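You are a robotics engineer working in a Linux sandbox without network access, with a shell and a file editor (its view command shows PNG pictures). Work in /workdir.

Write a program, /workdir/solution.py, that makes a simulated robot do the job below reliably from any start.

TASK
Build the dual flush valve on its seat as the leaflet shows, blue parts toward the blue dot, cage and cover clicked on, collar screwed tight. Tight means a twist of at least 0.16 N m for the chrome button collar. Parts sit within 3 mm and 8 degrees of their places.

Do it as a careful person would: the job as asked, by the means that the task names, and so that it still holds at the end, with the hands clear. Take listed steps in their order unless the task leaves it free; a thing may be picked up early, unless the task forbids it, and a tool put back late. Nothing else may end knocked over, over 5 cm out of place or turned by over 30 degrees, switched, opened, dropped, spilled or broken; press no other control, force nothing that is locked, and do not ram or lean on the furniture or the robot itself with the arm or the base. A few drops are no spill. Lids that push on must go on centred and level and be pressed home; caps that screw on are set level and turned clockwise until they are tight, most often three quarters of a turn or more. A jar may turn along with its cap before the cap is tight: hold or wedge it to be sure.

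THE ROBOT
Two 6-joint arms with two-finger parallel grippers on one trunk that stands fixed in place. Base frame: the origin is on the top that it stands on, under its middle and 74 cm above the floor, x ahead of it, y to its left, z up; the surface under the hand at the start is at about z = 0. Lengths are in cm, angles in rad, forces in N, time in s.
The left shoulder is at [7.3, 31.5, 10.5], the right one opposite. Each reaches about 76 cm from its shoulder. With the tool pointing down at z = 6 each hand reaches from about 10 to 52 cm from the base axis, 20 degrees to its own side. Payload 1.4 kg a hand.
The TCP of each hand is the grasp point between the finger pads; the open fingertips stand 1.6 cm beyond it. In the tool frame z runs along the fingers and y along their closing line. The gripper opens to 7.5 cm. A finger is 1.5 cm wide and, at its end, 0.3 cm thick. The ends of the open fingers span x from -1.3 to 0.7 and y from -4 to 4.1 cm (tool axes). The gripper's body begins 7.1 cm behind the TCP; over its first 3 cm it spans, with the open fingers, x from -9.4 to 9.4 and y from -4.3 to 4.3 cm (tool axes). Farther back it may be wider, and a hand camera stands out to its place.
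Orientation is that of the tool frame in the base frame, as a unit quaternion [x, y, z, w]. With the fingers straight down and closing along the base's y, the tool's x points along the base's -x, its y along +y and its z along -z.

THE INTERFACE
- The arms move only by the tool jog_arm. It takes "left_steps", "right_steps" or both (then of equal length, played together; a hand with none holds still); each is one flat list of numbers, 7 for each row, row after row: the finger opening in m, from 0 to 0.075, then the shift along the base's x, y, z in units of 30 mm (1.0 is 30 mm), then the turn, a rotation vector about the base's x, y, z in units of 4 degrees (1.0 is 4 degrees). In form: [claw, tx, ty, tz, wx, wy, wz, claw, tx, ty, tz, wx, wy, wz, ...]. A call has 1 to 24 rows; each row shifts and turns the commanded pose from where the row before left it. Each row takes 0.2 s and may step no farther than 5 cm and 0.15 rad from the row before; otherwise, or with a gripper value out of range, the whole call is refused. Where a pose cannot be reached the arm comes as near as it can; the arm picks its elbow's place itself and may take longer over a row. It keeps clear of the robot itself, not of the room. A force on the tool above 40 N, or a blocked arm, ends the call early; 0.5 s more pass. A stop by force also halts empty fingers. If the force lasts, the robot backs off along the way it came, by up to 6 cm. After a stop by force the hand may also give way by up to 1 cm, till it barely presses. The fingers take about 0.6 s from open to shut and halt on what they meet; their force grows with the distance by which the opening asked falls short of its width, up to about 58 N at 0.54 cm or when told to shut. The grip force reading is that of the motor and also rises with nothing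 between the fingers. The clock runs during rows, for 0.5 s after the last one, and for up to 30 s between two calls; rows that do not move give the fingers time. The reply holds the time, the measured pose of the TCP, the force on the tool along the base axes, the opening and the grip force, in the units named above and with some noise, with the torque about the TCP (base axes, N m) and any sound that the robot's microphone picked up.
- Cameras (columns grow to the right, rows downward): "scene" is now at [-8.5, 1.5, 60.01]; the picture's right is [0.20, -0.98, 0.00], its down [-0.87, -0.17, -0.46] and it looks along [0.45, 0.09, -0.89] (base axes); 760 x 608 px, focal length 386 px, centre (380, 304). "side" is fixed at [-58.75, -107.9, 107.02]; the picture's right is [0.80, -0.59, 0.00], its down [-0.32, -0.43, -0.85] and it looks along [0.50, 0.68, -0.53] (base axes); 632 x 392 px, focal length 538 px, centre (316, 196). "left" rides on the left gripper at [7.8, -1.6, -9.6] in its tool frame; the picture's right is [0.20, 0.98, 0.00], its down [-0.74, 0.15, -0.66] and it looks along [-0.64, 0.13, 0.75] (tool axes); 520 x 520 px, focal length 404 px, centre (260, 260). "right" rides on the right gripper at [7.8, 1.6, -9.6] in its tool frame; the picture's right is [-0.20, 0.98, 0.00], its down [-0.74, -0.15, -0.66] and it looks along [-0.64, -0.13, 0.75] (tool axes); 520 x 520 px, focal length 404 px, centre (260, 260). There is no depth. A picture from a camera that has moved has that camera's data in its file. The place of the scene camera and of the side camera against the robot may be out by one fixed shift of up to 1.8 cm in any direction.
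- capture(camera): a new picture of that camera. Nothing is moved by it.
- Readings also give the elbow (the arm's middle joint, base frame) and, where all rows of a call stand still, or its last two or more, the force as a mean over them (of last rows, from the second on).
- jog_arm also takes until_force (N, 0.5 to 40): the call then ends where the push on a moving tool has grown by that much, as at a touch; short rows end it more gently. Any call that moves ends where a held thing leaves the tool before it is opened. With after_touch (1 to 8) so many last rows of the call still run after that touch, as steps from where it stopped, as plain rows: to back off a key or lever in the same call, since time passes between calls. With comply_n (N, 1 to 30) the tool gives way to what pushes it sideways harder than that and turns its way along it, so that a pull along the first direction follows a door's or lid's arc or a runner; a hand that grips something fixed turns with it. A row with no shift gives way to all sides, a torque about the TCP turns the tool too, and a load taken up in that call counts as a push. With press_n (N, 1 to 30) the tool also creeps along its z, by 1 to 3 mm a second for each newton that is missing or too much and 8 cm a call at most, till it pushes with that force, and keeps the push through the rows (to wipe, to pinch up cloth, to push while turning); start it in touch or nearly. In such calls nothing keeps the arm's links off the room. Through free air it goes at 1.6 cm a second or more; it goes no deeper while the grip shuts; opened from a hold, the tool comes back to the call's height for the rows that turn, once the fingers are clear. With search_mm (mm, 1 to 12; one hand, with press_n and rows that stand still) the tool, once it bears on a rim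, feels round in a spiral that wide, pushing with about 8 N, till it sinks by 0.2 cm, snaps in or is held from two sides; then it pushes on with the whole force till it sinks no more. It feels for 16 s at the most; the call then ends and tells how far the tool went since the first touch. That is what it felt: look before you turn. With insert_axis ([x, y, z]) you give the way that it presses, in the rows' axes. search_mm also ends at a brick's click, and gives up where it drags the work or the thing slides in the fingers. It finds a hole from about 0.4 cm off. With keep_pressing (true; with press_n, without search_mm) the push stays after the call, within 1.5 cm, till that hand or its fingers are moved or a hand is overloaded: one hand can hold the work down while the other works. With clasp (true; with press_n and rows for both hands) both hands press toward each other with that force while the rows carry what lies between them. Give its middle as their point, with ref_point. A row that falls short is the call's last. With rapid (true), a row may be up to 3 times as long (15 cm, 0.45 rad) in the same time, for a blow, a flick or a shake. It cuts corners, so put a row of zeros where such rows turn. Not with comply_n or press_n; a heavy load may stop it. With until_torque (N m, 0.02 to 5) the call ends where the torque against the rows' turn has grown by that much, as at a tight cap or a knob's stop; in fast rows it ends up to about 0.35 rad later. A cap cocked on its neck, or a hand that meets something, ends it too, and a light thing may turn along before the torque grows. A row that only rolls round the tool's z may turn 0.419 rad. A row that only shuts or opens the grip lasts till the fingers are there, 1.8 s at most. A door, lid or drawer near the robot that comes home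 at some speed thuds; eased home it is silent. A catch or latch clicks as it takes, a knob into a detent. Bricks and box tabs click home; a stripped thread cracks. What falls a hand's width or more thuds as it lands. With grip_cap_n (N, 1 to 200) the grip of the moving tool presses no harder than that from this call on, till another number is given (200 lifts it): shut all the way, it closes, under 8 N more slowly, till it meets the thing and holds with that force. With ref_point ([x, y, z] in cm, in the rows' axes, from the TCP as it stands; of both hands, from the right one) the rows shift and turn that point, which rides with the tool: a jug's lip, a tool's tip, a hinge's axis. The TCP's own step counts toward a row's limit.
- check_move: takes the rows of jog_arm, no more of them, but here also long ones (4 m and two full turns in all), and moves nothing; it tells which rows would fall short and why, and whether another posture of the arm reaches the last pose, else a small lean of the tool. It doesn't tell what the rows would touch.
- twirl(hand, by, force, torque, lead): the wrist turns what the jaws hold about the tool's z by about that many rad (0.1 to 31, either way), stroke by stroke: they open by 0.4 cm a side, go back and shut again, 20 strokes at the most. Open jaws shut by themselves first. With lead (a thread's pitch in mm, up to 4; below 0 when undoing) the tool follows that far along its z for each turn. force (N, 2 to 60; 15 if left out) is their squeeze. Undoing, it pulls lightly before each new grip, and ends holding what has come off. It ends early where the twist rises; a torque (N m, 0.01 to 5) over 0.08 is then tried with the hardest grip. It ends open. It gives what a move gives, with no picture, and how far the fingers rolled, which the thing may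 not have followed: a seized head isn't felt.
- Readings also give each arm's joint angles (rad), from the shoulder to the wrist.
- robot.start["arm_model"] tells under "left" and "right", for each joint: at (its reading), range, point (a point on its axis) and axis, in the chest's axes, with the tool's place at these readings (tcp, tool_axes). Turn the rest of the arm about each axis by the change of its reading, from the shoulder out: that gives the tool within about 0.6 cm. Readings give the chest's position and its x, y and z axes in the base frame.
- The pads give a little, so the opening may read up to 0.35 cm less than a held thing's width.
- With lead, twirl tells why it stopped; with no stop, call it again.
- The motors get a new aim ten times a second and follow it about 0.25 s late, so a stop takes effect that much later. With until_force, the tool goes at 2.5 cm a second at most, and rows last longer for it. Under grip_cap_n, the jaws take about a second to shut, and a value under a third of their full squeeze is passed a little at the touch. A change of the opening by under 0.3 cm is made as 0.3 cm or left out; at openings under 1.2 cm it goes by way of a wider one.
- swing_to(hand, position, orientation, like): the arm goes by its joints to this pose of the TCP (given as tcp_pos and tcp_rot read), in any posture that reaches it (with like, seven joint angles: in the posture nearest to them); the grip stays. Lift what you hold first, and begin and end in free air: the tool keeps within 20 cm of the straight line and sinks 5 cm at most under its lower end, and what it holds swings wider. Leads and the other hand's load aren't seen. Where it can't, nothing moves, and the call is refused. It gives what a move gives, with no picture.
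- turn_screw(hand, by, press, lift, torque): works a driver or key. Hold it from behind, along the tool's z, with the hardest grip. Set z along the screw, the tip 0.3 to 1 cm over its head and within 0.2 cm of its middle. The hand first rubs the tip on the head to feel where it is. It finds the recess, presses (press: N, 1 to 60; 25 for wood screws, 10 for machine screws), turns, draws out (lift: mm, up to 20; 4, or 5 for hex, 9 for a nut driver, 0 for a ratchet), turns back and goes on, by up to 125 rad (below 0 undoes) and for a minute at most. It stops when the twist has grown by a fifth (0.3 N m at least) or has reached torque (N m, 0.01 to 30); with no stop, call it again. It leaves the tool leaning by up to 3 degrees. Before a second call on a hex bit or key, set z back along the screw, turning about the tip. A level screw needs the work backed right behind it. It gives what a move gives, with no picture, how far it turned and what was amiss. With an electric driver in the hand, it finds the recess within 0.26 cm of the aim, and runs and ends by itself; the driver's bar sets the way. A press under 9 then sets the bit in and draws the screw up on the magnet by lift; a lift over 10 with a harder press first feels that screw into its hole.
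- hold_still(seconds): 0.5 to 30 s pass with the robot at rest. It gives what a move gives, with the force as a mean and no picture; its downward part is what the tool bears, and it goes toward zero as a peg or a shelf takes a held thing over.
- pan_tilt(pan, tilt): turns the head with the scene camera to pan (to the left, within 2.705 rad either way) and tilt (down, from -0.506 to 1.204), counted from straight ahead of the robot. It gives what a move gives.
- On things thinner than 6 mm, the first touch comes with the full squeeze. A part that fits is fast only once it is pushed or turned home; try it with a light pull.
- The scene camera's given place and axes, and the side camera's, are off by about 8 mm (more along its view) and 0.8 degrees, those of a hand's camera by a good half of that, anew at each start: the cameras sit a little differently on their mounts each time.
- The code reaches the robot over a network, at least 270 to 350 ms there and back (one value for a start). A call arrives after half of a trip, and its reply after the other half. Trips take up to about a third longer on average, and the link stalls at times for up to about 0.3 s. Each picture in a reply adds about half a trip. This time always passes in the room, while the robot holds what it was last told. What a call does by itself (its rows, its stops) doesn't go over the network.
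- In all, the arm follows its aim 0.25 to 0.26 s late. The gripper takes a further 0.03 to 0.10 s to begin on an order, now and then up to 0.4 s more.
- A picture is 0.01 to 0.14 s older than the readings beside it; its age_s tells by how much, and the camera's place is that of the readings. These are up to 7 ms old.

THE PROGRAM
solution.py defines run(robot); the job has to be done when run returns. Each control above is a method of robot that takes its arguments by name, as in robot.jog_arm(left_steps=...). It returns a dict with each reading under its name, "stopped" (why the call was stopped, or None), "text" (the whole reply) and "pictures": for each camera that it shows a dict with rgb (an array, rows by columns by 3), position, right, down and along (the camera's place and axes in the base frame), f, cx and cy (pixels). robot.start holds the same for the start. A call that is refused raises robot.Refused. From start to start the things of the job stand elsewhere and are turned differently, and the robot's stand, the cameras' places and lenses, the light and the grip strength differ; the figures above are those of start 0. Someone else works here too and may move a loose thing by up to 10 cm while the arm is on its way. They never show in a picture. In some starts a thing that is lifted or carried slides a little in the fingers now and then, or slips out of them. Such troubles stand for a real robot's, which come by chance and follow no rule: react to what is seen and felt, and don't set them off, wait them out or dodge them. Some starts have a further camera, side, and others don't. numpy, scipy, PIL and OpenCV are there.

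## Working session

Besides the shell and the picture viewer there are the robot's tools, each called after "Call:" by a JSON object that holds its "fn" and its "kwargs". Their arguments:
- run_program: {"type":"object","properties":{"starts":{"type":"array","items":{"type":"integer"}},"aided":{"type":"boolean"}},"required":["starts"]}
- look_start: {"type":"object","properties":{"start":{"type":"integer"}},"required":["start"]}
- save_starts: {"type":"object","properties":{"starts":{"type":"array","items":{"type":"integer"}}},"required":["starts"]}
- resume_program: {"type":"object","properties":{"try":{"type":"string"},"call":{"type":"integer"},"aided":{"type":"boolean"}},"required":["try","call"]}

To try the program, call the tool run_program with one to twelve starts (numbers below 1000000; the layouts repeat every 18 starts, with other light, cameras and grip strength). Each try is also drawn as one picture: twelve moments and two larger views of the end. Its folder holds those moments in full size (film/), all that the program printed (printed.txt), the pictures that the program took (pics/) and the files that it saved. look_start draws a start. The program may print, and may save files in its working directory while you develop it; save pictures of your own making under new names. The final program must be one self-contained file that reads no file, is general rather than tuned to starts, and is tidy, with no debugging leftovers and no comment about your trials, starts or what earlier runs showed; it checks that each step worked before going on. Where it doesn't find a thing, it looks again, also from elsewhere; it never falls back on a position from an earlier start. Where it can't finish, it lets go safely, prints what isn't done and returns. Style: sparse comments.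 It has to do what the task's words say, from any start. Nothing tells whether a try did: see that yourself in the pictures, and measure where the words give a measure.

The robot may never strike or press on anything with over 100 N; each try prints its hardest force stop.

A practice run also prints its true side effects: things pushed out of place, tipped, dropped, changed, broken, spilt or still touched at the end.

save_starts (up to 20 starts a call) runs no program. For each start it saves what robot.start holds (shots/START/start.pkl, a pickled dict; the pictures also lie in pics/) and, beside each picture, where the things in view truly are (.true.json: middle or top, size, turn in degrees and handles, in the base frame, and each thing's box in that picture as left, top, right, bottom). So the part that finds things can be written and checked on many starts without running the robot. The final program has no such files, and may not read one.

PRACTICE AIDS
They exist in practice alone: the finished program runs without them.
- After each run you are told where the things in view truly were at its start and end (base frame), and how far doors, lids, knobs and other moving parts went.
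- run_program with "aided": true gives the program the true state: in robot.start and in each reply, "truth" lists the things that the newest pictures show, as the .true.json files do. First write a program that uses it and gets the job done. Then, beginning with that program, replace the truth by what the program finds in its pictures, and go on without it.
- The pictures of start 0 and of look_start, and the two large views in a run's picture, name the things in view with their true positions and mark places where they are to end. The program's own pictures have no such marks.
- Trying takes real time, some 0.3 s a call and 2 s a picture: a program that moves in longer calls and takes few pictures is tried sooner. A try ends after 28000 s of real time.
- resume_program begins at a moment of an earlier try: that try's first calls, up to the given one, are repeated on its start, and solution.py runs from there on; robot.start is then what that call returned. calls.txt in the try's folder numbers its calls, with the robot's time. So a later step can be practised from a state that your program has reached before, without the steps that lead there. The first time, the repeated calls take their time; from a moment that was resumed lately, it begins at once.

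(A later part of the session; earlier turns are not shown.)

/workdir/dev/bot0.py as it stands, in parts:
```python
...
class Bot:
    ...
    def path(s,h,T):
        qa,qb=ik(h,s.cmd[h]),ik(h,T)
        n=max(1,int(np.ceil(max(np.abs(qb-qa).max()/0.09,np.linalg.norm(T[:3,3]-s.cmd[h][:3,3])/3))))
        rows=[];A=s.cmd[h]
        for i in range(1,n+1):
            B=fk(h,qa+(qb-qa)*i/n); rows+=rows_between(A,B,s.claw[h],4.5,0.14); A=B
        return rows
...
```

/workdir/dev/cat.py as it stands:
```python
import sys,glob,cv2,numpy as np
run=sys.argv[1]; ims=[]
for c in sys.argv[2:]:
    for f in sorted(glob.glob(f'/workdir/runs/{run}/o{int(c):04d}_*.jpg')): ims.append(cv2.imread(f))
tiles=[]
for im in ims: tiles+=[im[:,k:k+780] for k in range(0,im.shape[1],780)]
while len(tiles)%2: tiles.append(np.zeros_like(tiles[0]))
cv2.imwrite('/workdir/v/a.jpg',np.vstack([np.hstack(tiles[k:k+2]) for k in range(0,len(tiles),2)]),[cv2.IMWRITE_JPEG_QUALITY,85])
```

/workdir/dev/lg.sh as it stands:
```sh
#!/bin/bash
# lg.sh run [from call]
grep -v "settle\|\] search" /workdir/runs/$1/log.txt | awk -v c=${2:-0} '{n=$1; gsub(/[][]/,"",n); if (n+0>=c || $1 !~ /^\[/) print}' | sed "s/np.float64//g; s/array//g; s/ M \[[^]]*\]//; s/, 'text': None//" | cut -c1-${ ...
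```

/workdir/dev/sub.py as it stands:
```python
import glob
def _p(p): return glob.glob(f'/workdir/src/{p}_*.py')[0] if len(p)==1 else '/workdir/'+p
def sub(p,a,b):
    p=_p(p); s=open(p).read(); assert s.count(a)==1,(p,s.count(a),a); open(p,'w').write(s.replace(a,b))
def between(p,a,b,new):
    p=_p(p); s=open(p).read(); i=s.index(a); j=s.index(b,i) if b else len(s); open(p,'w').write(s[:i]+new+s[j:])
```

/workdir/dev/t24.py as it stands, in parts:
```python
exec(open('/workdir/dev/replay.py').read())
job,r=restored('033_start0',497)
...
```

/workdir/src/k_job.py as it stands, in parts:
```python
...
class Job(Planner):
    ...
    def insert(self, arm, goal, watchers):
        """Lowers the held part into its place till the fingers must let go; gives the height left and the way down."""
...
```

```bash
cd /workdir && tail -12 runs/040_start20/log.txt | cut -c1-200; tail -12 runs/040_start22/log.txt | cut -c1-200; cat src/d_fit.py
```

```text
  File "solution.py", line 1779, in pick
    self.inspect(arm, part)
  File "solution.py", line 1522, in inspect
    found = self.candidates(view, part, bodies, near)
  File "solution.py", line 1400, in candidates
    found = find(view, thing, bodies, near)
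  File "solution.py", line 915, in find
    found.append((score * np.sqrt(edges[0].support()[0]), body.T))
  File "solution.py", line 611, in support
    best = (self.score * np.exp(-0.5 * (self.misses() / blur) ** 2)).max(1)
AttributeError: 'Edges' object has no attribute 'score'
[137] end 225s
  File "solution.py", line 2007, in advance
    self.search([part], self.seat.T[:3, 3] if part.last_seen is None else part.last_seen)
  File "solution.py", line 1417, in search
    found += [(score, thing, T) for score, T in self.candidates(view, thing, bodies) if score > 0.25
  File "solution.py", line 1404, in candidates
    found += [track(view, thing.shape, self.stand.T @ shift(x, 0, 0.6), bodies, give, 3) for x in (-2.1, 2.1)]
  File "solution.py", line 945, in track
    return 0.9 * colour_support(view, body, bodies)[0] * np.sqrt(edges[0].support()[0]), body.T
  File "solution.py", line 611, in support
    best = (self.score * np.exp(-0.5 * (self.misses() / blur) ** 2)).max(1)
AttributeError: 'Edges' object has no attribute 'score'
[330] end 439s
# ---------------------------------------------------------------- fitting models to pictures

def tint(rgb):
    x = np.log(np.maximum(rgb, 0) + 8.0)
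    return np.stack([x[..., 0] - x[..., 1], x[..., 1] - x[..., 2], x.mean(-1)], -1)


class View:
    """A picture with its camera's pose T, which a fit may refine."""

    def __init__(self, picture, T=None):
        self.rgb = np.ascontiguousarray(picture["rgb"])
        self.f, self.centre = picture["f"], np.array([picture["cx"], picture["cy"]]) - 0.5
        u, _, v = np.linalg.svd(np.array([picture["right"], picture["down"], picture["along"]], float).T)
        self.T = pose(u @ v, picture["position"]) if T is None else T
        self.size = np.array(self.rgb.shape[1::-1])
        self.smooth = cv2.GaussianBlur(self.rgb.astype(np.float32), (0, 0), 0.6)
        self.screens, self.balls, self.arm = [], np.zeros((0, 4)), None
        c = tint(self.smooth[::6, ::6].reshape(-1, 3))
        brown = (np.abs(c[:, :2] - TINT[TABLE, :2]) < 0.2).all(1) & (c[:, 0] > 0.75 * c[:, 1])
        self.bias = np.array([0, 0, 4.5])
        if brown.sum() > 200:
            self.bias = np.median(c[brown], 0) - TINT[TABLE]

    def project(self, P):
        c = (np.asarray(P, float) - self.T[:3, 3]) @ self.T[:3, :3]
        return self.centre + self.f * c[..., :2] / np.maximum(c[..., 2:], 0.5)

    def rays(self, px):
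        d = (np.asarray(px, float) - self.centre) / self.f
        return unit(np.concatenate([d, np.ones(d.shape[:-1] + (1,))], -1)) @ self.T[:3, :3].T

    def ground(self, px, z=0.0):
        d = self.rays(px)
        return self.T[:3, 3] + d * ((z - self.T[2, 3]) / np.minimum(d[..., 2:], -1e-3))

    def inside(self, px, border=2):
        return ((px > border) & (px < self.size - 1 - border)).all(-1)

    def sample(self, px):
        px = np.asarray(px, np.float32)
        flat = px.reshape(len(px), -1, 2)
        return cv2.remap(self.smooth, flat, None, cv2.INTER_LINEAR, borderMode=cv2.BORDER_REPLICATE).reshape(
            px.shape[:-1] + (3,))

    def hidden(self, P):
        """Which points lie behind the robot's links."""
        eye = self.T[:3, 3]
        rays, to = unit(P - eye), self.balls[:, :3] - eye
        ahead = rays @ to.T
        near = (to ** 2).sum(1) - ahead ** 2 < self.balls[:, 3] ** 2
        return (near & (ahead > 0) & (ahead < np.linalg.norm(P - eye, axis=1)[:, None])).any(1)

    def scenery(self, bodies):
        return list(bodies) + [Body(shape, self.T @ T) for shape, T in self.screens]


class Edges:
    """The visible edges of one body in one view, and the picture's edges that may match them."""

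    def __init__(self, view, body, bodies):
        self.view, self.body = view, body
        eye = view.T[:3, 3]
        local, along = body.shape.edges(move(inv(body.T), eye))
        P = move(body.T, local)
        px = view.project(P)
        step = (view.project(P + 0.01 * along @ body.T[:3, :3].T) - px) * 100
        length = np.linalg.norm(step, axis=1)
        k = np.flatnonzero(view.inside(px, 3) & (length > 0.25) & ((P - eye) @ view.T[:3, 2] > 2))
        k = k[~view.hidden(P[k])]
        scenery = view.scenery(bodies)
        depth = np.linalg.norm(P[k] - eye, axis=1)
        seen = cast(scenery, eye, unit(P[k] - eye))[0] > depth - 0.05
        k, depth = k[seen], depth[seen]
        across = unit(step[k])[:, ::-1] * [1, -1]
        reach = np.minimum(0.5, 0.03 * view.f / depth)[:, None]
        (da, ma, na, _), (db, mb, nb, _) = (cast(scenery, eye, view.rays(px[k] + s * reach * across)) for s in (-1, 1))
        apart = np.abs(da - db) > 0.5
        real = ((ma != mb) | apart | ((na * nb).sum(1) < 0.85)) & (np.minimum(da, db) > depth - 0.6)
        self.index, self.local, self.px, self.across = k[real], local[k[real]], px[k[real]], across[real]
        self.sides = np.c_[ma, mb][real]
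        self.front = (db < da)[real].astype(int)
        self.apart = apart[real]
        self.rise = (nb[:, 2] - na[:, 2])[real]
        plain = (ma == mb)[real]
        self.weight = np.minimum(length[self.index] / 4, 1.5) * np.where(plain, 0.35, 1.0)

    def strength(self, colours, spread):
        """How well colour profiles across the edges (last but one axis) look like these edges at each step."""
        d = np.diff(colours, axis=-2)
        light = d.mean(-1)
        size = np.sqrt(light ** 2 + ((d - light[..., None]) ** 2).sum(-1))
        c = tint(colours) - self.view.bias
        n = colours.shape[-2]
        at = np.arange(n - 1)
        a, b = c[:, np.maximum(at - spread + 1, 0)], c[:, np.minimum(at + spread, n - 1)]
        want_a, want_b = TINT[self.sides[:, 0]][:, None], TINT[self.sides[:, 1]][:, None]
        scale = np.array([1, 1, 0.3])
        want, got = (want_b - want_a) * scale, (b - a) * scale
        share = (want * got).sum(-1) / ((want ** 2).sum(-1) + 1e-6)
        plain = (self.sides[:, 0] == self.sides[:, 1])[:, None]
        shiny = (self.sides == CHROME).any(1)[:, None]
        shade = np.where((self.rise[:, None] * light < 0) & (np.abs(self.rise) > 0.45)[:, None], 0.35, 1.0)
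        fit = np.where(shiny, 0.8, np.where(plain, shade, np.clip(share / 0.4, 0.06, 1)))
        off = [np.linalg.norm((x - w)[..., :2], axis=-1) / (0.22 + 0.5 * np.linalg.norm(w[..., :2], axis=-1))
               for x, w in ((a, want_a), (b, want_b))]
        own = np.where(plain, np.maximum(*off), np.where(self.front[:, None] == 0, *off))
        fit = fit * np.where(shiny, 1.0, 1 / (1 + own ** 4))
        contrast = (np.abs(got[..., 2]) / 0.3 + np.linalg.norm(got[..., :2], axis=-1))
        contrast = np.minimum(contrast, size * 2 * spread / (colours[:, 1:].mean(-1) + 8) * 2)
        return size, fit * contrast ** 2 / (contrast ** 2 + 0.15 ** 2)

    def search(self, reach):
        """Keeps the best few edges within reach pixels across each model edge."""
        s = np.arange(-reach - 1.5, reach + 1.6, 0.5)
        line = self.px[:, None] + s[None, :, None] * self.across[:, None]
        side = self.across[:, None, ::-1] * [1, -1]
        colours = sum(self.view.sample(line + t * side) for t in (-1.2, 0, 1.2)) / 3
        size, score = self.strength(colours, 3)
        size = cv2.GaussianBlur(size, (3, 1), 0)
        low, mid, high = size[:, :-2], size[:, 1:-1], size[:, 2:]
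        score = np.where((mid > low) & (mid >= high), score[:, 1:-1], 0)
        where = (s[1:-2] + 0.25) + 0.25 * (low - high) / np.minimum(low - 2 * mid + high, -1e-6)
        best = np.argsort(-score * np.exp(-(where / (2 * reach)) ** 2), 1)[:, :4]
        self.score = np.take_along_axis(score, best, 1)
        self.offset = np.where(self.score > 0, np.take_along_axis(where, best, 1), 99.0)

    def misses(self):
        px = self.view.project(move(self.body.T, self.local))
        return self.offset - ((px - self.px) * self.across).sum(1)[:, None]

    def matched(self, blur):
        """Offset of each point to its likeliest edge, and the weight of that match."""
        miss = self.misses()
        w = self.score * np.exp(-0.5 * (miss / blur) ** 2)
        total = w.sum(1)
        return (w * miss).sum(1) / (total + 1e-9), self.weight * total / (total + 0.15)

    def slopes(self):
        """How the points move across their edges with a nudge of the body and of the camera."""
        view = self.view
        P = move(self.body.T, self.local)
        c = (P - view.T[:3, 3]) @ view.T[:3, :3]
        g = np.c_[self.across, -(self.across * c[:, :2]).sum(1) / c[:, 2]] * (view.f / c[:, 2:]) @ view.T[:3, :3].T
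        return np.c_[g, np.cross(P - self.body.T[:3, 3], g)], -np.c_[g, np.cross(P - view.T[:3, 3], g)]

    def support(self, blur=1.0):
        """The share of the model's edges that the picture bears out, and how much edge there is."""
        if not len(self.local):
            return 0.0, 0.0
        best = (self.score * np.exp(-0.5 * (self.misses() / blur) ** 2)).max(1)
        return float(best @ self.weight / self.weight.sum()), float(self.weight.sum())

    def best_shift(self, reach, step=1.0, most=160):
        """The shift of the whole outline in the picture, within reach pixels, that fits best."""
        k = np.argsort(-self.weight * (1 + 0.8 * np.sin(np.arange(len(self.weight)) * 2.4)))[:most]
        few = object.__new__(Edges)
        few.view = self.view
        for name in ("px", "across", "sides", "front", "rise", "weight"):
            setattr(few, name, getattr(self, name)[k])
        g = np.arange(-reach, reach + 0.1, step)
        shifts = np.stack(np.meshgrid(g, g), -1).reshape(-1, 2)
        shifts = shifts[np.linalg.norm(shifts, axis=1) <= reach]
        side = few.across[:, ::-1] * [1, -1]
        lanes = np.arange(-reach, reach + 2.9, 3.0)
        s = np.arange(-reach - 3, reach + 3.1, 1.0)
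        maps = []
        for lane in lanes:
            line = (few.px + lane * side)[:, None] + s[None, :, None] * few.across[:, None]
            maps.append(few.strength(self.view.sample(line), 2)[1])
        maps = np.stack(maps, 1).astype(np.float32)
        maps = cv2.GaussianBlur(maps.reshape(-1, len(s) - 1), (0, 0), sigmaX=max(1.0, reach / 14), sigmaY=0.01)
        maps = maps.reshape(len(k), len(lanes), -1)
        i = np.rint((side @ shifts.T + reach) / 3).astype(int)
        j = np.rint(few.across @ shifts.T + reach + 2.5).astype(int)
        total = few.weight @ maps[np.arange(len(k))[:, None], i, j] / few.weight.sum()
        best = np.argmax(total * (1 - 0.15 * (shifts ** 2).sum(1) / reach ** 2))
        return shifts[best], float(total[best])


class Tie:
    """A belief that thing.T @ handle lies at expected in the frame of base (or the base frame), within spread."""

    def __init__(self, thing, spread, base=None, handle=None, expected=None):
        self.thing, self.base, self.spread = thing, base, np.asarray(spread, float)
        self.handle = np.eye(4) if handle is None else handle
        self.expected = self.now() if expected is None else expected

    def now(self):
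        T = self.thing.T @ self.handle
        return T if self.base is None else inv(self.base.T) @ T

    def linear(self):
        """The scaled error along the expected frame's axes, and its slopes for both ends."""
        want = self.expected if self.base is None else self.base.T @ self.expected
        got = self.thing.T @ self.handle
        axes = np.kron(np.eye(2), want[:3, :3].T) / self.spread[:, None]
        slopes = {}
        for end, sign in ((self.thing, 1), (self.base, -1)):
            if end is not None:
                J = np.eye(6)
                J[:3, 3:] = np.cross(np.eye(3), got[:3, 3] - end.T[:3, 3]).T
                slopes[id(end)] = sign * axes @ J
        return axes @ gap(want, got), slopes


def spread(length, angle):
    return np.r_[np.broadcast_to(length, 3), np.broadcast_to(angle, 3) * DEG]


def fit(pairs, bodies, free, ties, reaches=(8, 4, 2.5), noise=1.0):
    """Moves the free views and bodies till the edges of each (view, body) pair match the pictures."""
    slot = {id(thing): slice(6 * i, 6 * i + 6) for i, thing in enumerate(free)}
    for reach in reaches:
        found = [Edges(view, body, bodies) for view, body in pairs]
        used = [e for e in found if len(e.local) > 3]
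        for e in used:
            e.search(reach)
        for blur in np.maximum(reach * np.array([0.6, 0.45, 0.33, 0.25, 0.25]), 0.7):
            H, g = np.eye(6 * len(free)) * 1e-4, np.zeros(6 * len(free))
            terms = []
            for e in used:
                miss, w = e.matched(blur)
                w = np.sqrt(w) / (noise * max(1.0, blur))
                terms.append((-miss * w, {id(end): J * w[:, None] for end, J in zip((e.body, e.view), e.slopes())}))
            for error, slopes in terms + [tie.linear() for tie in ties]:
                ends = [(slot[key], J) for key, J in slopes.items() if key in slot]
                for a, Ja in ends:
                    g[a] += Ja.T @ error
                    for b, Jb in ends:
                        H[a, b] += Ja.T @ Jb
            step = -np.linalg.solve(H, g)
            for thing in free:
                thing.T = nudge(thing.T, step[slot[id(thing)]])
    return found, np.linalg.inv(H)
```

```bash
cd /workdir && python3 - <<'EOF'
import sys; sys.path.insert(0,'/workdir/dev')
from sub import *
sub('d','        if not len(self.local):\n            return 0.0, 0.0','        if len(self.local) <= 3:\n            return 0.0, 0.0')
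EOF
cat src/f_find.py; grep -n "=====\|TROUBLE\|result\|sunk\|plan\|inspect\|REPLY" runs/040_start19/log.txt | sed "s/np.float64//g; s/array//g; s/ M \[[^]]*\]//" | cut -d: -f2- | cut -c1-150 | head -90
```

```text
# ---------------------------------------------------------------- finding things

def likeness(c, material, level=0.0):
    """How well tints c go with a face of this material; level runs from -1 (upright) to 1 (facing up)."""
    want = TINT[material]
    d = np.linalg.norm(c[..., :2] - want[:2], axis=-1) / (0.07 + 0.36 * norm(want[:2]))
    light = c[..., 2] - want[2] - 0.28 * level
    if material == TABLE:
        light = np.maximum(light, 0) * 1.1
    elif material == WOOD:
        d, light = d * 1.6, light * 1.3
    elif material == CHROME:
        d, light = (d * 0.7, np.minimum(light, 0) * 1.5) if level > 0 else (d * 0.5, np.maximum(light + 0.1, 0) * 1.2)
    return 1 / (1 + (d * d + (light / 0.42) ** 2) ** 2)


def table_mask(view, bodies):
    """The pixels that show the table and neither the robot nor one of the bodies."""
    c = tint(cv2.resize(view.smooth, None, fx=0.25, fy=0.25, interpolation=cv2.INTER_AREA)) - view.bias
    px = np.stack(np.meshgrid(np.arange(c.shape[1]), np.arange(c.shape[0])), -1) * 4 + 1.5
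    ground = view.ground(px)
    near = (np.abs(ground[..., :2] - (30, 0)) < (50, 110)).all(-1)
    brown = cv2.erode(((likeness(c, TABLE) > 0.8) & near).astype(np.uint8), np.ones((3, 3)))
    _, labels, stats, _ = cv2.connectedComponentsWithStats(brown)
    large = np.isin(labels, 1 + np.flatnonzero(stats[1:, 4] > 150))
    mask = np.zeros(c.shape[:2], np.uint8) if view.arm is None else near.astype(np.uint8)
    if large.any():
        cv2.fillConvexPoly(mask, cv2.convexHull(np.argwhere(large)[:, ::-1].astype(np.int32)), 1)
    taken = cast(view.scenery(bodies), view.T[:3, 3], view.rays(px.reshape(-1, 2)))[3] >= 0
    taken = (taken | view.hidden(ground.reshape(-1, 3))).reshape(mask.shape) | (px[..., 1] > view.size[1])
    mask[cv2.dilate(taken.astype(np.uint8), cv2.getStructuringElement(cv2.MORPH_CROSS, (3, 3))) > 0] = 0
    return cv2.resize(mask, view.rgb.shape[1::-1], interpolation=cv2.INTER_NEAREST) > 0


def blobs(view, mask, thing):
    """Middles and sizes (in pixels) of patches in the thing's colour that are large enough to be it."""
    c = tint(view.smooth) - view.bias
    colour = WHITE if thing.colour == CHROME else thing.colour
    like = np.maximum(likeness(c, colour, 1), likeness(c, colour, -0.5))
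    patch = like > (np.maximum(0.6, likeness(c, TABLE) + 0.2) if colour == WOOD else 0.5)
    count, _, stats, middles = cv2.connectedComponentsWithStats(
        cv2.morphologyEx((patch & mask).astype(np.uint8), cv2.MORPH_CLOSE, np.ones((3, 3))))
    found = []
    for (x, y, w, h, area), middle in zip(stats[1:], middles[1:]):
        scale = view.f / norm(view.ground(middle, 1.0) - view.T[:3, 3])
        least = 0.012 if thing.colour == CHROME else 0.06
        if area > max(5, least * (thing.shape.radius * scale) ** 2) and max(w, h) < 24 * scale:
            found.append((area / scale ** 2, np.array([x + w / 2, y + h / 2]), max(w, h) / 2))
    return [b[1:] for b in sorted(found, key=lambda b: -b[0])[:14]]


def colour_matches(view, mask, thing, rest, middle, size):
    """Poses of the thing, resting near a patch, with how well the picture's colours bear each out."""
    height = move(rest, thing.shape.middle)[2]
    spot = view.ground(middle, height)
    scale = view.f / ((spot - view.T[:3, 3]) @ view.T[:3, 2])
    radius = thing.shape.radius * scale
    step = max(1.0, radius / 18)
    n = int(1.2 * radius / step) + 4
    m = n + int((abs(size - 0.8 * radius) + 0.3 * radius) / step) + 2
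    small, wide = (middle + step * np.stack(np.meshgrid(g, g), -1) for g in (np.arange(-n, n + 1), np.arange(-m, m + 1)))
    c = tint(view.sample(wide)) - view.bias
    clear = cv2.remap(mask.astype(np.uint8), wide.astype(np.float32), None, cv2.INTER_NEAREST) > 0
    maps, found = {}, []

    def mean_likeness(where, material, level):
        if (material, level) not in maps:
            maps[material, level] = np.where(clear, likeness(c, material, level), 0.4).astype(np.float32)
        return cv2.matchTemplate(maps[material, level], where.astype(np.float32), cv2.TM_CCORR) / where.sum()

    upright = abs(rest[2, 2]) > 0.99
    count = (1 if thing.turns == 0 else 24 // thing.turns) if upright else 24
    rays = view.rays(small.reshape(-1, 2))
    for yaw in np.arange(count) * 15 * DEG:
        T = pose(rz(yaw), spot * [1, 1, 0]) @ rest
        _, material, normal, owner = (a.reshape(small.shape[:2] + a.shape[1:]) for a in cast([Body(thing.shape, T)], view.T[:3, 3], rays))
        inside = (owner >= 0).astype(np.uint8)
        around = cv2.dilate(inside, np.ones((7, 7))) > cv2.dilate(inside, np.ones((3, 3)))
        faces = [(around, TABLE, 0)] + [((inside > 0) & (material == k) & ((normal[..., 2] > 0.45) == (level > 0)), k, level)
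                                        for k in np.unique(material[inside > 0]) for level in (-1, 1)]
        faces = [(np.sqrt(face[0].sum()) * (2.5 if face[1] in (BLUE, GREEN) else 1), mean_likeness(*face))
                 for face in faces if face[0].sum() > 3]
        score = np.exp(sum(w * np.log(0.1 + 0.9 * np.maximum(s, 0)) for w, s in faces) / sum(w for w, _ in faces))
        row, column = np.unravel_index(score.argmax(), score.shape)
        found.append((score[row, column], pose(rz(yaw), view.ground(wide[row + n, column + n], height) * [1, 1, 0]) @ rest))
    return found


def on_table(thing, rest, view):
    """The belief that the thing rests on the table, which a hand's camera may see a little too high or aslant."""
    give = 0.01 if view.arm is None else 0.4
    return Tie(thing, spread((2, 2, give), (2 * give, 2 * give, 15)), handle=inv(rest))


def find(view, thing, bodies, near=None):
    """Poses on the table where the picture may show the thing, each after its score, the best first."""
    mask = table_mask(view, bodies)
    matches, found = [], []
    for middle, size in blobs(view, mask, thing):
        if near is None or norm((view.ground(middle, 1.0) - near)[:2]) < 16:
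            for rest, odds in zip(thing.rests, thing.odds):
                best = sorted(colour_matches(view, mask, thing, rest, middle, size), key=lambda m: -m[0])[:2]
                matches += [(score * odds, T, rest, odds) for score, T in best]
    for score, T, rest, odds in sorted(matches, key=lambda m: -m[0])[:7]:
        body = Body(thing.shape, T)
        px = max(3.0, 0.45 * view.f / norm(body.middle() - view.T[:3, 3]))
        edges, _ = fit([(view, body)], bodies + [body], [body], [on_table(body, rest, view)], (px, px / 2 + 1.5, 2))
        score = max(score, np.sqrt(score * 0.9 * odds * colour_support(view, body, bodies)[0]))
        found.append((score * np.sqrt(edges[0].support()[0]), body.T))
    return sorted(found, key=lambda m: -m[0])


def colour_support(view, body, bodies):
    """How well the picture's colours go with the body, and the share of the body that is in sight."""
    corners = view.project(move(body.T, body.shape.points))
    px = np.stack(np.meshgrid(*np.linspace(corners.min(0), corners.max(0), 36).T), -1).reshape(-1, 2)
    eye, rays = view.T[:3, 3], view.rays(px)
    dist, material, normal, owner = cast([body], eye, rays)
    seen = (owner == 0) & view.inside(px) & ~view.hidden(eye + rays * dist[:, None])
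    seen &= cast(view.scenery([b for b in bodies if b is not body]), eye, rays)[0] > dist - 0.05
    if seen.sum() < 5:
        return 0.0, 0.0
    c = tint(view.sample(px)) - view.bias
    scores, weights = [], []
    for k in np.unique(material[seen]):
        face = c[seen & (material == k)]
        scores.append(np.max([likeness(face, k, level) for level in (-2, -1, 0, 1)], 0).mean())
        weights.append(np.sqrt(len(face)) * (2.5 if k in (BLUE, GREEN) else 1))
    return float(np.exp(np.average(np.log(0.1 + 0.9 * np.array(scores)), weights=weights))), seen.sum() / (owner == 0).sum()


def track(view, shape, T, bodies, give, reach):
    """The pose near T, within about give, that fits the picture best, after its score."""
    body = Body(shape, T)
    bodies = bodies + [body]
    tie = Tie(body, give)
    shift_body(view, body, bodies, reach)
    edges, _ = fit([(view, body)], bodies, [body], [tie], (min(reach, 9), 5, 2.5))
    return 0.9 * colour_support(view, body, bodies)[0] * np.sqrt(edges[0].support()[0]), body.T


def find_leaflet(view, leaflet, bodies):
    """The leaflet's pose, from where its pale face meets the table."""
    c = tint(view.smooth) - view.bias
    face = cv2.GaussianBlur(likeness(c, WHITE, 0.3) - likeness(c, TABLE), (0, 0), 1.5)
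    x, y, yaw = (g.ravel() for g in np.meshgrid(np.arange(42, 76, 0.7), np.arange(-45, 46, 1.0), np.arange(-24, 25, 2) * DEG))
    T = pose(rz(yaw), np.c_[x, y, 0 * x])
    along = np.linspace(-20, 20, 11)
    probes = ([(-9.2, a, 0.8) for a in along] + [(-9.65 + 0.58 * z, 20.2 * s, z) for z in (2, 5) for s in (-1, 1)],
              [(-10.8, a, 0) for a in along] + [(-9.65 + 0.58 * z, 22.2 * s, z) for z in (2, 5) for s in (-1, 1)])
    inner, outer = (np.clip(view.project(move(T, P)), 0, view.size - 1).astype(int) for P in probes)
    score = (face[inner[..., 1], inner[..., 0]] - face[outer[..., 1], outer[..., 0]]).mean(1) / 2
    body = Body(leaflet.shape, T[score.argmax()])
    fit([(view, body)], bodies + [body], [body], [on_table(body, np.eye(4), view)], (5, 3))
    return score.max(), body.T


def outline_shift(view, body, bodies, reach):
    """The ray to the body's middle, and the ray to where the picture shows it, within reach pixels."""
    edges, px = Edges(view, body, bodies), view.project(body.middle())
    return view.rays(px), view.rays(px + (edges.best_shift(reach, 1.5)[0] if len(edges.local) > 8 else 0))


def turn_view(view, body, bodies, reach):
    believed, seen = outline_shift(view, body, bodies, reach)
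    view.T = pose(turn_onto(seen, believed) @ view.T[:3, :3], view.T[:3, 3])


def shift_body(view, body, bodies, reach):
    believed, seen = outline_shift(view, body, bodies, reach)
    body.T = pose(p=(seen - believed) * norm(body.middle() - view.T[:3, 3])) @ body.T


def mount_from_fingers(view, jaws, mount):
    """Where a hand's camera sits in its tool frame, from its picture of the fingers."""
    view = copy(view)
    view.T, view.screens, view.balls = mount, [], view.balls[:0]
    tie, fingers = Tie(view, spread(0.7, 0.6)), Body(jaws, np.eye(4))
    believed, seen = outline_shift(view, fingers, [fingers], 45)
    view.T = pose(p=(believed - seen) * norm(mount[:3, 3])) @ mount
    fit([(view, fingers)], [fingers], [view], [tie], (20, 14, 9, 6, 4, 2.5), noise=2.0)
    return view.T
[57] ===== washer 107s
[57] plan washer left cost 1.0+1.2 tilt 15 tcp z 2.18 at [45.74 24.09 -0.  ]  []
[59] inspect washer score 0.70 edges 0.71 178 moved [-1.7 4.5 2.4mm 0.5 -0.2 0.0deg] z 0.24
[78]   sunk {'height': -0.01, 'release': 0.0}  F [ 0.71 -0.61  4.39] w 4.6
[83]   result washer [-0.4 0.5 0.1mm 0.1 -0.3 0.0deg]
[83] ===== lift tube 136s
[83] plan lift tube right cost 0.1+0.0 tilt 10 tcp z 7.32 at [ 43.45 -26.24   0.  ]  []
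[85] inspect lift tube score 0.73 edges 0.71 163 moved [-0.3 -2.4 3.0mm -0.4 -0.7 -0.0deg] z 0.30
[104]   sunk {'height': 0.06, 'release': 0.0}  F [1.02 0.69 4.57] w 2.05
[109]   result lift tube [-0.3 -0.8 0.9mm -0.5 0.6 -0.0deg]
[109] ===== cage 169s
[109] plan cage right cost 0.0+14.3 tilt 95 tcp z 7.79 at [ 19.62 -41.89   3.57]  [(([ 36., -51.]), (-0.1)), (([ 22., -54.]), (1.0))]
[112] inspect cage score 0.61 edges 0.83 328 moved [-3.7 -3.8 1.9mm -1.0 0.4 -0.6deg] z 3.75
[125] plan cage right cost 1.1+8.0 tilt -55 tcp z 8.17 at [ 36.29 -51.32   3.57]  [(([ 22., -54.]), (1.0))]
[128] inspect cage score 0.25 edges 0.40 447 moved [3.8 -7.7 1.9mm 3.3 2.0 -3.1deg] z 3.76
[128] TROUBLE the cage is not where it was seen
[162] plan cage right cost 2.1+8.0 tilt 55 tcp z 8.83 at [ 38.16 -53.73   3.05]  [(([ 32., -54.]), (1.0))]
[165] inspect cage score 0.44 edges 0.48 359 moved [-16.4 17.8 10.2mm 3.1 2.1 2.1deg] z 4.07
[165] plan cage right cost 1.2+8.0 tilt 55 tcp z 8.25 at [ 36.52 -51.95   4.07]  [(([ 32., -54.]), (1.0))]
[167] inspect cage score 0.68 edges 0.83 337 moved [0.9 -0.9 -1.8mm 8.1 4.1 0.6deg] z 3.89
[181] plan cage right cost 0.6+0.4 tilt 20 tcp z 7.49 at [ 32.04 -54.1    0.  ]  []
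[184] inspect cage score 0.55 edges 0.74 411 moved [-0.5 -1.5 3.5mm -1.4 0.3 -0.1deg] z 0.35
[211]   sunk {'height': 0.14, 'release': 0.0}  F [ 0.37 -0.67  5.69] w 5.51
[216]    REPLY None ['heard: snap']
[221]   result cage [0.2 0.4 0.5mm 0.2 -0.2 -0.0deg]
[221] ===== blue float 311s
[221] plan blue float right cost 0.2+0.4 tilt 20 tcp z 3.99 at [30.45 12.29 -0.  ]  []
[225] inspect blue float score 0.69 edges 0.69 123 moved [-0.2 1.6 2.4mm 0.6 -0.3 0.0deg] z 0.24
[246]   sunk {'height': 0.1, 'release': 0.0}  F [2.15 1.4  4.98] w 3.43
[251]   result blue float [-0.2 0.9 0.5mm 0.0 0.3 0.0deg]
[251] ===== green float 348s
[251] plan green float right cost 0.3+0.7 tilt 20 tcp z 2.39 at [ 17.2  -14.36  -0.  ]  []
[253] inspect green float score 0.80 edges 0.82 100 moved [-2.9 -1.9 1.5mm 0.2 0.4 -0.0deg] z 0.15
[269]   sunk {'height': 0.07, 'release': 0.0}  F [ 0.15 -0.62  4.74] w 2.94
[274]   result green float [0.3 -0.0 0.6mm -0.0 -0.2 -0.0deg]
[274] ===== cover 376s
[274] plan cover right cost 0.5+0.3 tilt 15 tcp z 3.03 at [22.68 -1.73 -0.  ]  []
[278] inspect cover score 0.62 edges 0.70 358 moved [-1.4 0.4 -0.1mm 0.6 -0.6 0.4deg] z -0.01
[299]   sunk {'height': 0.17, 'release': 0.0}  F [2.29 1.67 4.06] w 4.52
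[303]    REPLY None ['heard: snap']
[308]   result cover [-0.1 -0.1 0.7mm 0.2 -0.6 -0.0deg]
[308] ===== blue push rod 423s
[308] plan blue push rod right cost 0.2+0.3 tilt 20 tcp z 3.79 at [ 29.71 -30.97  -0.  ]  []
[310] inspect blue push rod score 0.39 edges 0.48 46 moved [-16.1 14.9 3.0mm -0.1 -0.1 0.0deg] z 0.30
[310] plan blue push rod right cost 0.2+0.3 tilt 20 tcp z 3.79 at [ 28.1  -29.49   0.3 ]  []
[312] inspect blue push rod score 0.43 edges 0.49 44 moved [0.3 -1.8 0.0mm -0.0 0.1 -0.0deg] z 0.30
[327]   sunk {'height': 0.09, 'release': 0.15}  F [3.1  2.21 2.17] w 0.5
[332]   result blue push rod [0.1 -0.2 -0.7mm -0.6 0.5 -0.0deg]
[332] ===== green push rod 450s
[332] plan green push rod right cost 0.2+0.3 tilt 20 tcp z 3.79 at [ 28.06 -33.61   0.6 ]  []
[334] inspect green push rod score 0.57 edges 0.61 43 moved [1.4 -5.4 -3.3mm 0.0 1.1 -0.0deg] z 0.27
[340] TROUBLE the jaws did not close on the green push rod
[342] plan green push rod right cost 2.1+0.9 tilt 30 tcp z 3.75 at [ 28.2  -34.15   0.27]  []
[344] inspect green push rod score 0.56 edges 0.60 50 moved [-0.1 0.0 0.8mm -0.0 0.1 -0.0deg] z 0.35
[366]   sunk {'height': 0.17, 'release': 0.15}  F [1.94 1.12 1.65] w 0.52
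[371]   result green push rod [0.1 0.1 -0.4mm -0.2 0.4 -0.0deg]
[371] ===== collar 488s
[371] plan collar right cost 0.3+2.0 tilt 25 tcp z 3.07 at [ 27.7 -21.9  -0. ]  []
[373] inspect collar score 0.45 edges 0.55 249 moved [-0.0 -2.8 -0.3mm -0.4 -0.2 -0.0deg] z -0.03
[397]   sunk {'height': 0.56, 'release': 0.0}  F [2.66 0.76 4.8 ] w 5.62
[489]   result collar [0.1 0.1 -0.1mm -0.6 0.1 -0.0deg]
[489] ===== blue button 748s
[489] plan blue button left cost 2.0+3.1 tilt 45 tcp z 3.03 at [30.08 26.98  0.  ]  []
[492] inspect blue button score 0.38 edges 0.58 87 moved [-2.3 3.7 2.3mm 0.6 -0.3 -0.4deg] z 0.23
[514]   sunk {'height': -0.03, 'release': 0.0}  F [ 1.02 -3.41  4.15] w 1.9
[518]   result blue button [-1.9 -0.5 -0.4mm 7.2 0.8 -2.0deg]
[518] TROUBLE the blue button does not sit right
[521] plan blue button right cost 2.5+1.4 tilt 30 tcp z 3.15 at [33.39 -7.87 14.75]  []
[526] inspect blue button score 0.52 edges 0.80 86 moved [2.9 0.7 -0.4mm 0.3 0.9 -0.3deg] z 14.71
[542]   sunk {'height': -0.11, 'release': 0.0}  F [2.42 0.41 4.27] w 4.06
[547]   result blue button [0.2 -0.4 -1.3mm 4.3 -0.7 1.2deg]
[547] ===== green button 812s
[547] plan green button right cost 1.2+1.6 tilt 25 tcp z 3.16 at [ 39.11 -44.86   0.  ]  []
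[550] inspect green button score 0.84 edges 0.84 104 moved [-1.3 -6.1 1.8mm -0.4 -0.2 -1.1deg] z 0.19
[571]   sunk {'height': 1.76, 'release': 0.0}  F [-0.9  -2.45  7.37] w 4.01
[586]   sunk {'height': 1.76, 'release': 0.0}  F [-0.83 -2.1   7.33] w 4.01
[603]   sunk {'height': 1.74, 'release': 0.0}  F [-0.79 -1.96  7.28] w 4.01
[605] TROUBLE the green button does not go into its place
[616] plan green button right cost 1.2+1.6 tilt 25 tcp z 3.16 at [ 12.41 -54.99   0.  ]  []
[618] inspect green button score 0.51 edges 0.77 105 moved [0.1 -0.8 3.5mm -0.5 0.2 0.3deg] z 0.36
[636]   sunk {'height': 1.84, 'release': 0.0}  F [-0.59 -1.87  7.39] w 4.01
[650]   sunk {'height': 1.74, 'release': 0.0}  F [-0.6  -1.85  7.33] w 4.01
[664]   sunk {'height': 1.84, 'release': 0.0}  F [-0.72 -1.86  7.36] w 4.01
[666] TROUBLE the green button does not go into its place
[677] plan green button right cost 1.2+1.6 tilt 25 tcp z 3.16 at [ 12.08 -54.8    0.  ]  []
[679] inspect green button score 0.51 edges 0.78 106 moved [-0.4 -0.8 3.6mm -0.5 0.2 0.2deg] z 0.36
[698]   sunk {'height': 1.75, 'release': 0.0}  F [-0.79 -1.87  7.22] w 4.02
[720]   sunk {'height': 1.76, 'release': 0.0}  F [-0.8  -1.81  7.21] w 4.02
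[735]   sunk {'height': 1.81, 'release': 0.0}  F [-0.88 -2.13  7.28] w 4.02
[737] TROUBLE the green button does not go into its place
```

```bash
cd /workdir && dev/lg.sh 040_start19 492 190 | head -42; python3 dev/cat.py 040_start19 518 547 568 128
```

```text
[492] inspect blue button score 0.38 edges 0.58 87 moved [-2.3 3.7 2.3mm 0.6 -0.3 -0.4deg] z 0.23
[495]   reach {} [-0.5 -1.4 -1.0mm -0.3 0.3 0.1deg] F [ 0.8 -0.4  1.5] w 4.2
[497]   reach {} [-0.3 -1.0 -1.1mm -0.2 0.2 0.1deg] F [0.2 0.6 0.5] w 4.2
[498]   gripped {}  F [-0.23  0.71  1.41] w 1.9
[504] held blue button own 0.43/58 base 0.62/66 grip [1.5 -0.0 -0.5mm -0.4 0.7 -1.3deg] local [0.6 0.7 1.2mm -0.2 0.1 -0.0deg]
[504]   hover blue button [-1.0 -2.7 -0.4mm -0.9 0.3 1.1deg]
[508] held blue button own 0.42/59 base 0.58/63 grip [-0.4 0.0 -0.4mm -0.1 -1.6 0.0deg] local [0.7 0.7 1.9mm -0.2 0.1 -0.0deg]
[508]   hover blue button [-0.6 0.1 -0.9mm 0.3 -1.5 0.1deg]
[512] held blue button own 0.41/55 base 0.70/57 grip [0.3 0.0 0.5mm -0.1 1.6 -0.1deg] local [1.0 0.7 1.8mm -0.2 0.1 0.2deg]
[512]   hover blue button [0.1 -0.3 1.8mm -0.1 1.4 0.0deg]
[513]   sink {'rows': 8, 'gone': 2.09} [-0.4 -0.6 -20.9mm -0.2 -0.1 -0.1deg] F [ 1.67 -4.35  2.74] w 1.9
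[514]   sink {'rows': 2, 'gone': 2.12} [-0.4 -0.6 -21.2mm -0.5 -0.2 -0.1deg] F [ 1.02 -3.41  4.15] w 1.9
[514]   sunk {'height': -0.03, 'release': 0.0}  F [ 1.02 -3.41  4.15] w 1.9
[518] placed blue button own 0.64/60 base 0.78/28
[518]   result blue button [-1.9 -0.5 -0.4mm 7.2 0.8 -2.0deg]
[518] TROUBLE the blue button does not sit right
[521] plan blue button right cost 2.5+1.4 tilt 30 tcp z 3.15 at [33.39 -7.87 14.75]  []
[526] inspect blue button score 0.52 edges 0.80 86 moved [2.9 0.7 -0.4mm 0.3 0.9 -0.3deg] z 14.71
[529]   reach {} [-0.4 0.7 -1.2mm -0.0 0.5 0.4deg] F [-1.6 -1.5  0. ] w 6.3
[530]   gripped {}  F [-0.4  -0.54  0.36] w 4.06
[536] held blue button own 0.78/102 0.66/31 base 0.57/48 0.65/76 grip [0.8 0.2 0.1mm 0.8 0.7 1.0deg] local [0.7 -0.5 0.1mm 0.4 -0.0 0.0deg]
[536]   hover blue button [-0.5 0.9 -1.3mm -1.2 -0.0 -1.1deg]
[540] held blue button own 0.78/102 0.62/32 base 0.54/49 0.65/76 grip [0.1 -0.0 -0.1mm 0.1 0.1 0.0deg] local [0.9 -0.1 0.7mm 0.5 -0.0 0.0deg]
[540]   hover blue button [-0.1 -0.5 -0.7mm -0.0 -0.0 -0.1deg]
[541]   sink {'rows': 8, 'gone': 1.93} [0.7 1.6 -19.3mm 0.3 -0.4 0.1deg] F [3.7  1.3  2.77] w 4.06
[542]   sink {'rows': 2, 'gone': 1.94} [0.5 1.6 -19.4mm 0.5 -0.7 0.1deg] F [2.42 0.41 4.27] w 4.06
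[542]   sunk {'height': -0.11, 'release': 0.0}  F [2.42 0.41 4.27] w 4.06
[547] placed blue button own 0.77/103 0.57/26 base 0.45/22 0.66/76
[547]   result blue button [0.2 -0.4 -1.3mm 4.3 -0.7 1.2deg]
[547] ===== green button 812s
[547] plan green button right cost 1.2+1.6 tilt 25 tcp z 3.16 at [ 39.11 -44.86   0.  ]  []
[550] inspect green button score 0.84 edges 0.84 104 moved [-1.3 -6.1 1.8mm -0.4 -0.2 -1.1deg] z 0.19
[553]   reach {} [0.5 0.7 0.6mm 0.0 0.1 0.0deg] F [-0.5  0.9  0.5] w 6.35
[554]   gripped {}  F [-0.43 -0.09  0.75] w 4.02
[560] held green button own 0.75/92 0.41/13 base 0.43/31 0.64/77 grip [1.2 0.1 0.2mm 0.1 1.3 0.6deg] local [1.7 -1.6 1.1mm 0.4 0.1 -0.3deg]
[560]   hover green button [3.5 -0.1 -0.3mm -1.0 -0.3 -0.4deg]
[564] held green button own 0.75/92 0.31/13 base 0.46/31 0.63/77 grip [-0.0 -0.0 0.0mm 0.1 -0.1 0.0deg] local [1.3 -0.8 1.2mm 0.5 0.0 -0.2deg]
[564]   hover green button [0.7 -1.0 0.4mm 0.3 0.1 -0.1deg]
[569] held green button own 0.74/92 0.36/13 base 0.56/38 0.62/77 grip [-0.0 -0.0 0.0mm 0.1 -0.1 0.1deg] local [1.1 -0.3 0.8mm 0.5 0.0 -0.2deg]
[569]   hover green button [-0.1 -0.7 -1.0mm -0.0 0.3 -0.3deg]
[570]   sink {'rows': 11, 'gone': 0.91} [-0.5 0.1 -9.1mm 0.6 -0.9 -0.1deg] F [2.77 0.64 3.77] w 4.01
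[571]   sink {'rows': 4, 'gone': 0.13} [0.5 0.0 -1.3mm 0.7 -1.7 -1.1deg] F [-0.9  -2.45  7.37] w 4.01
```

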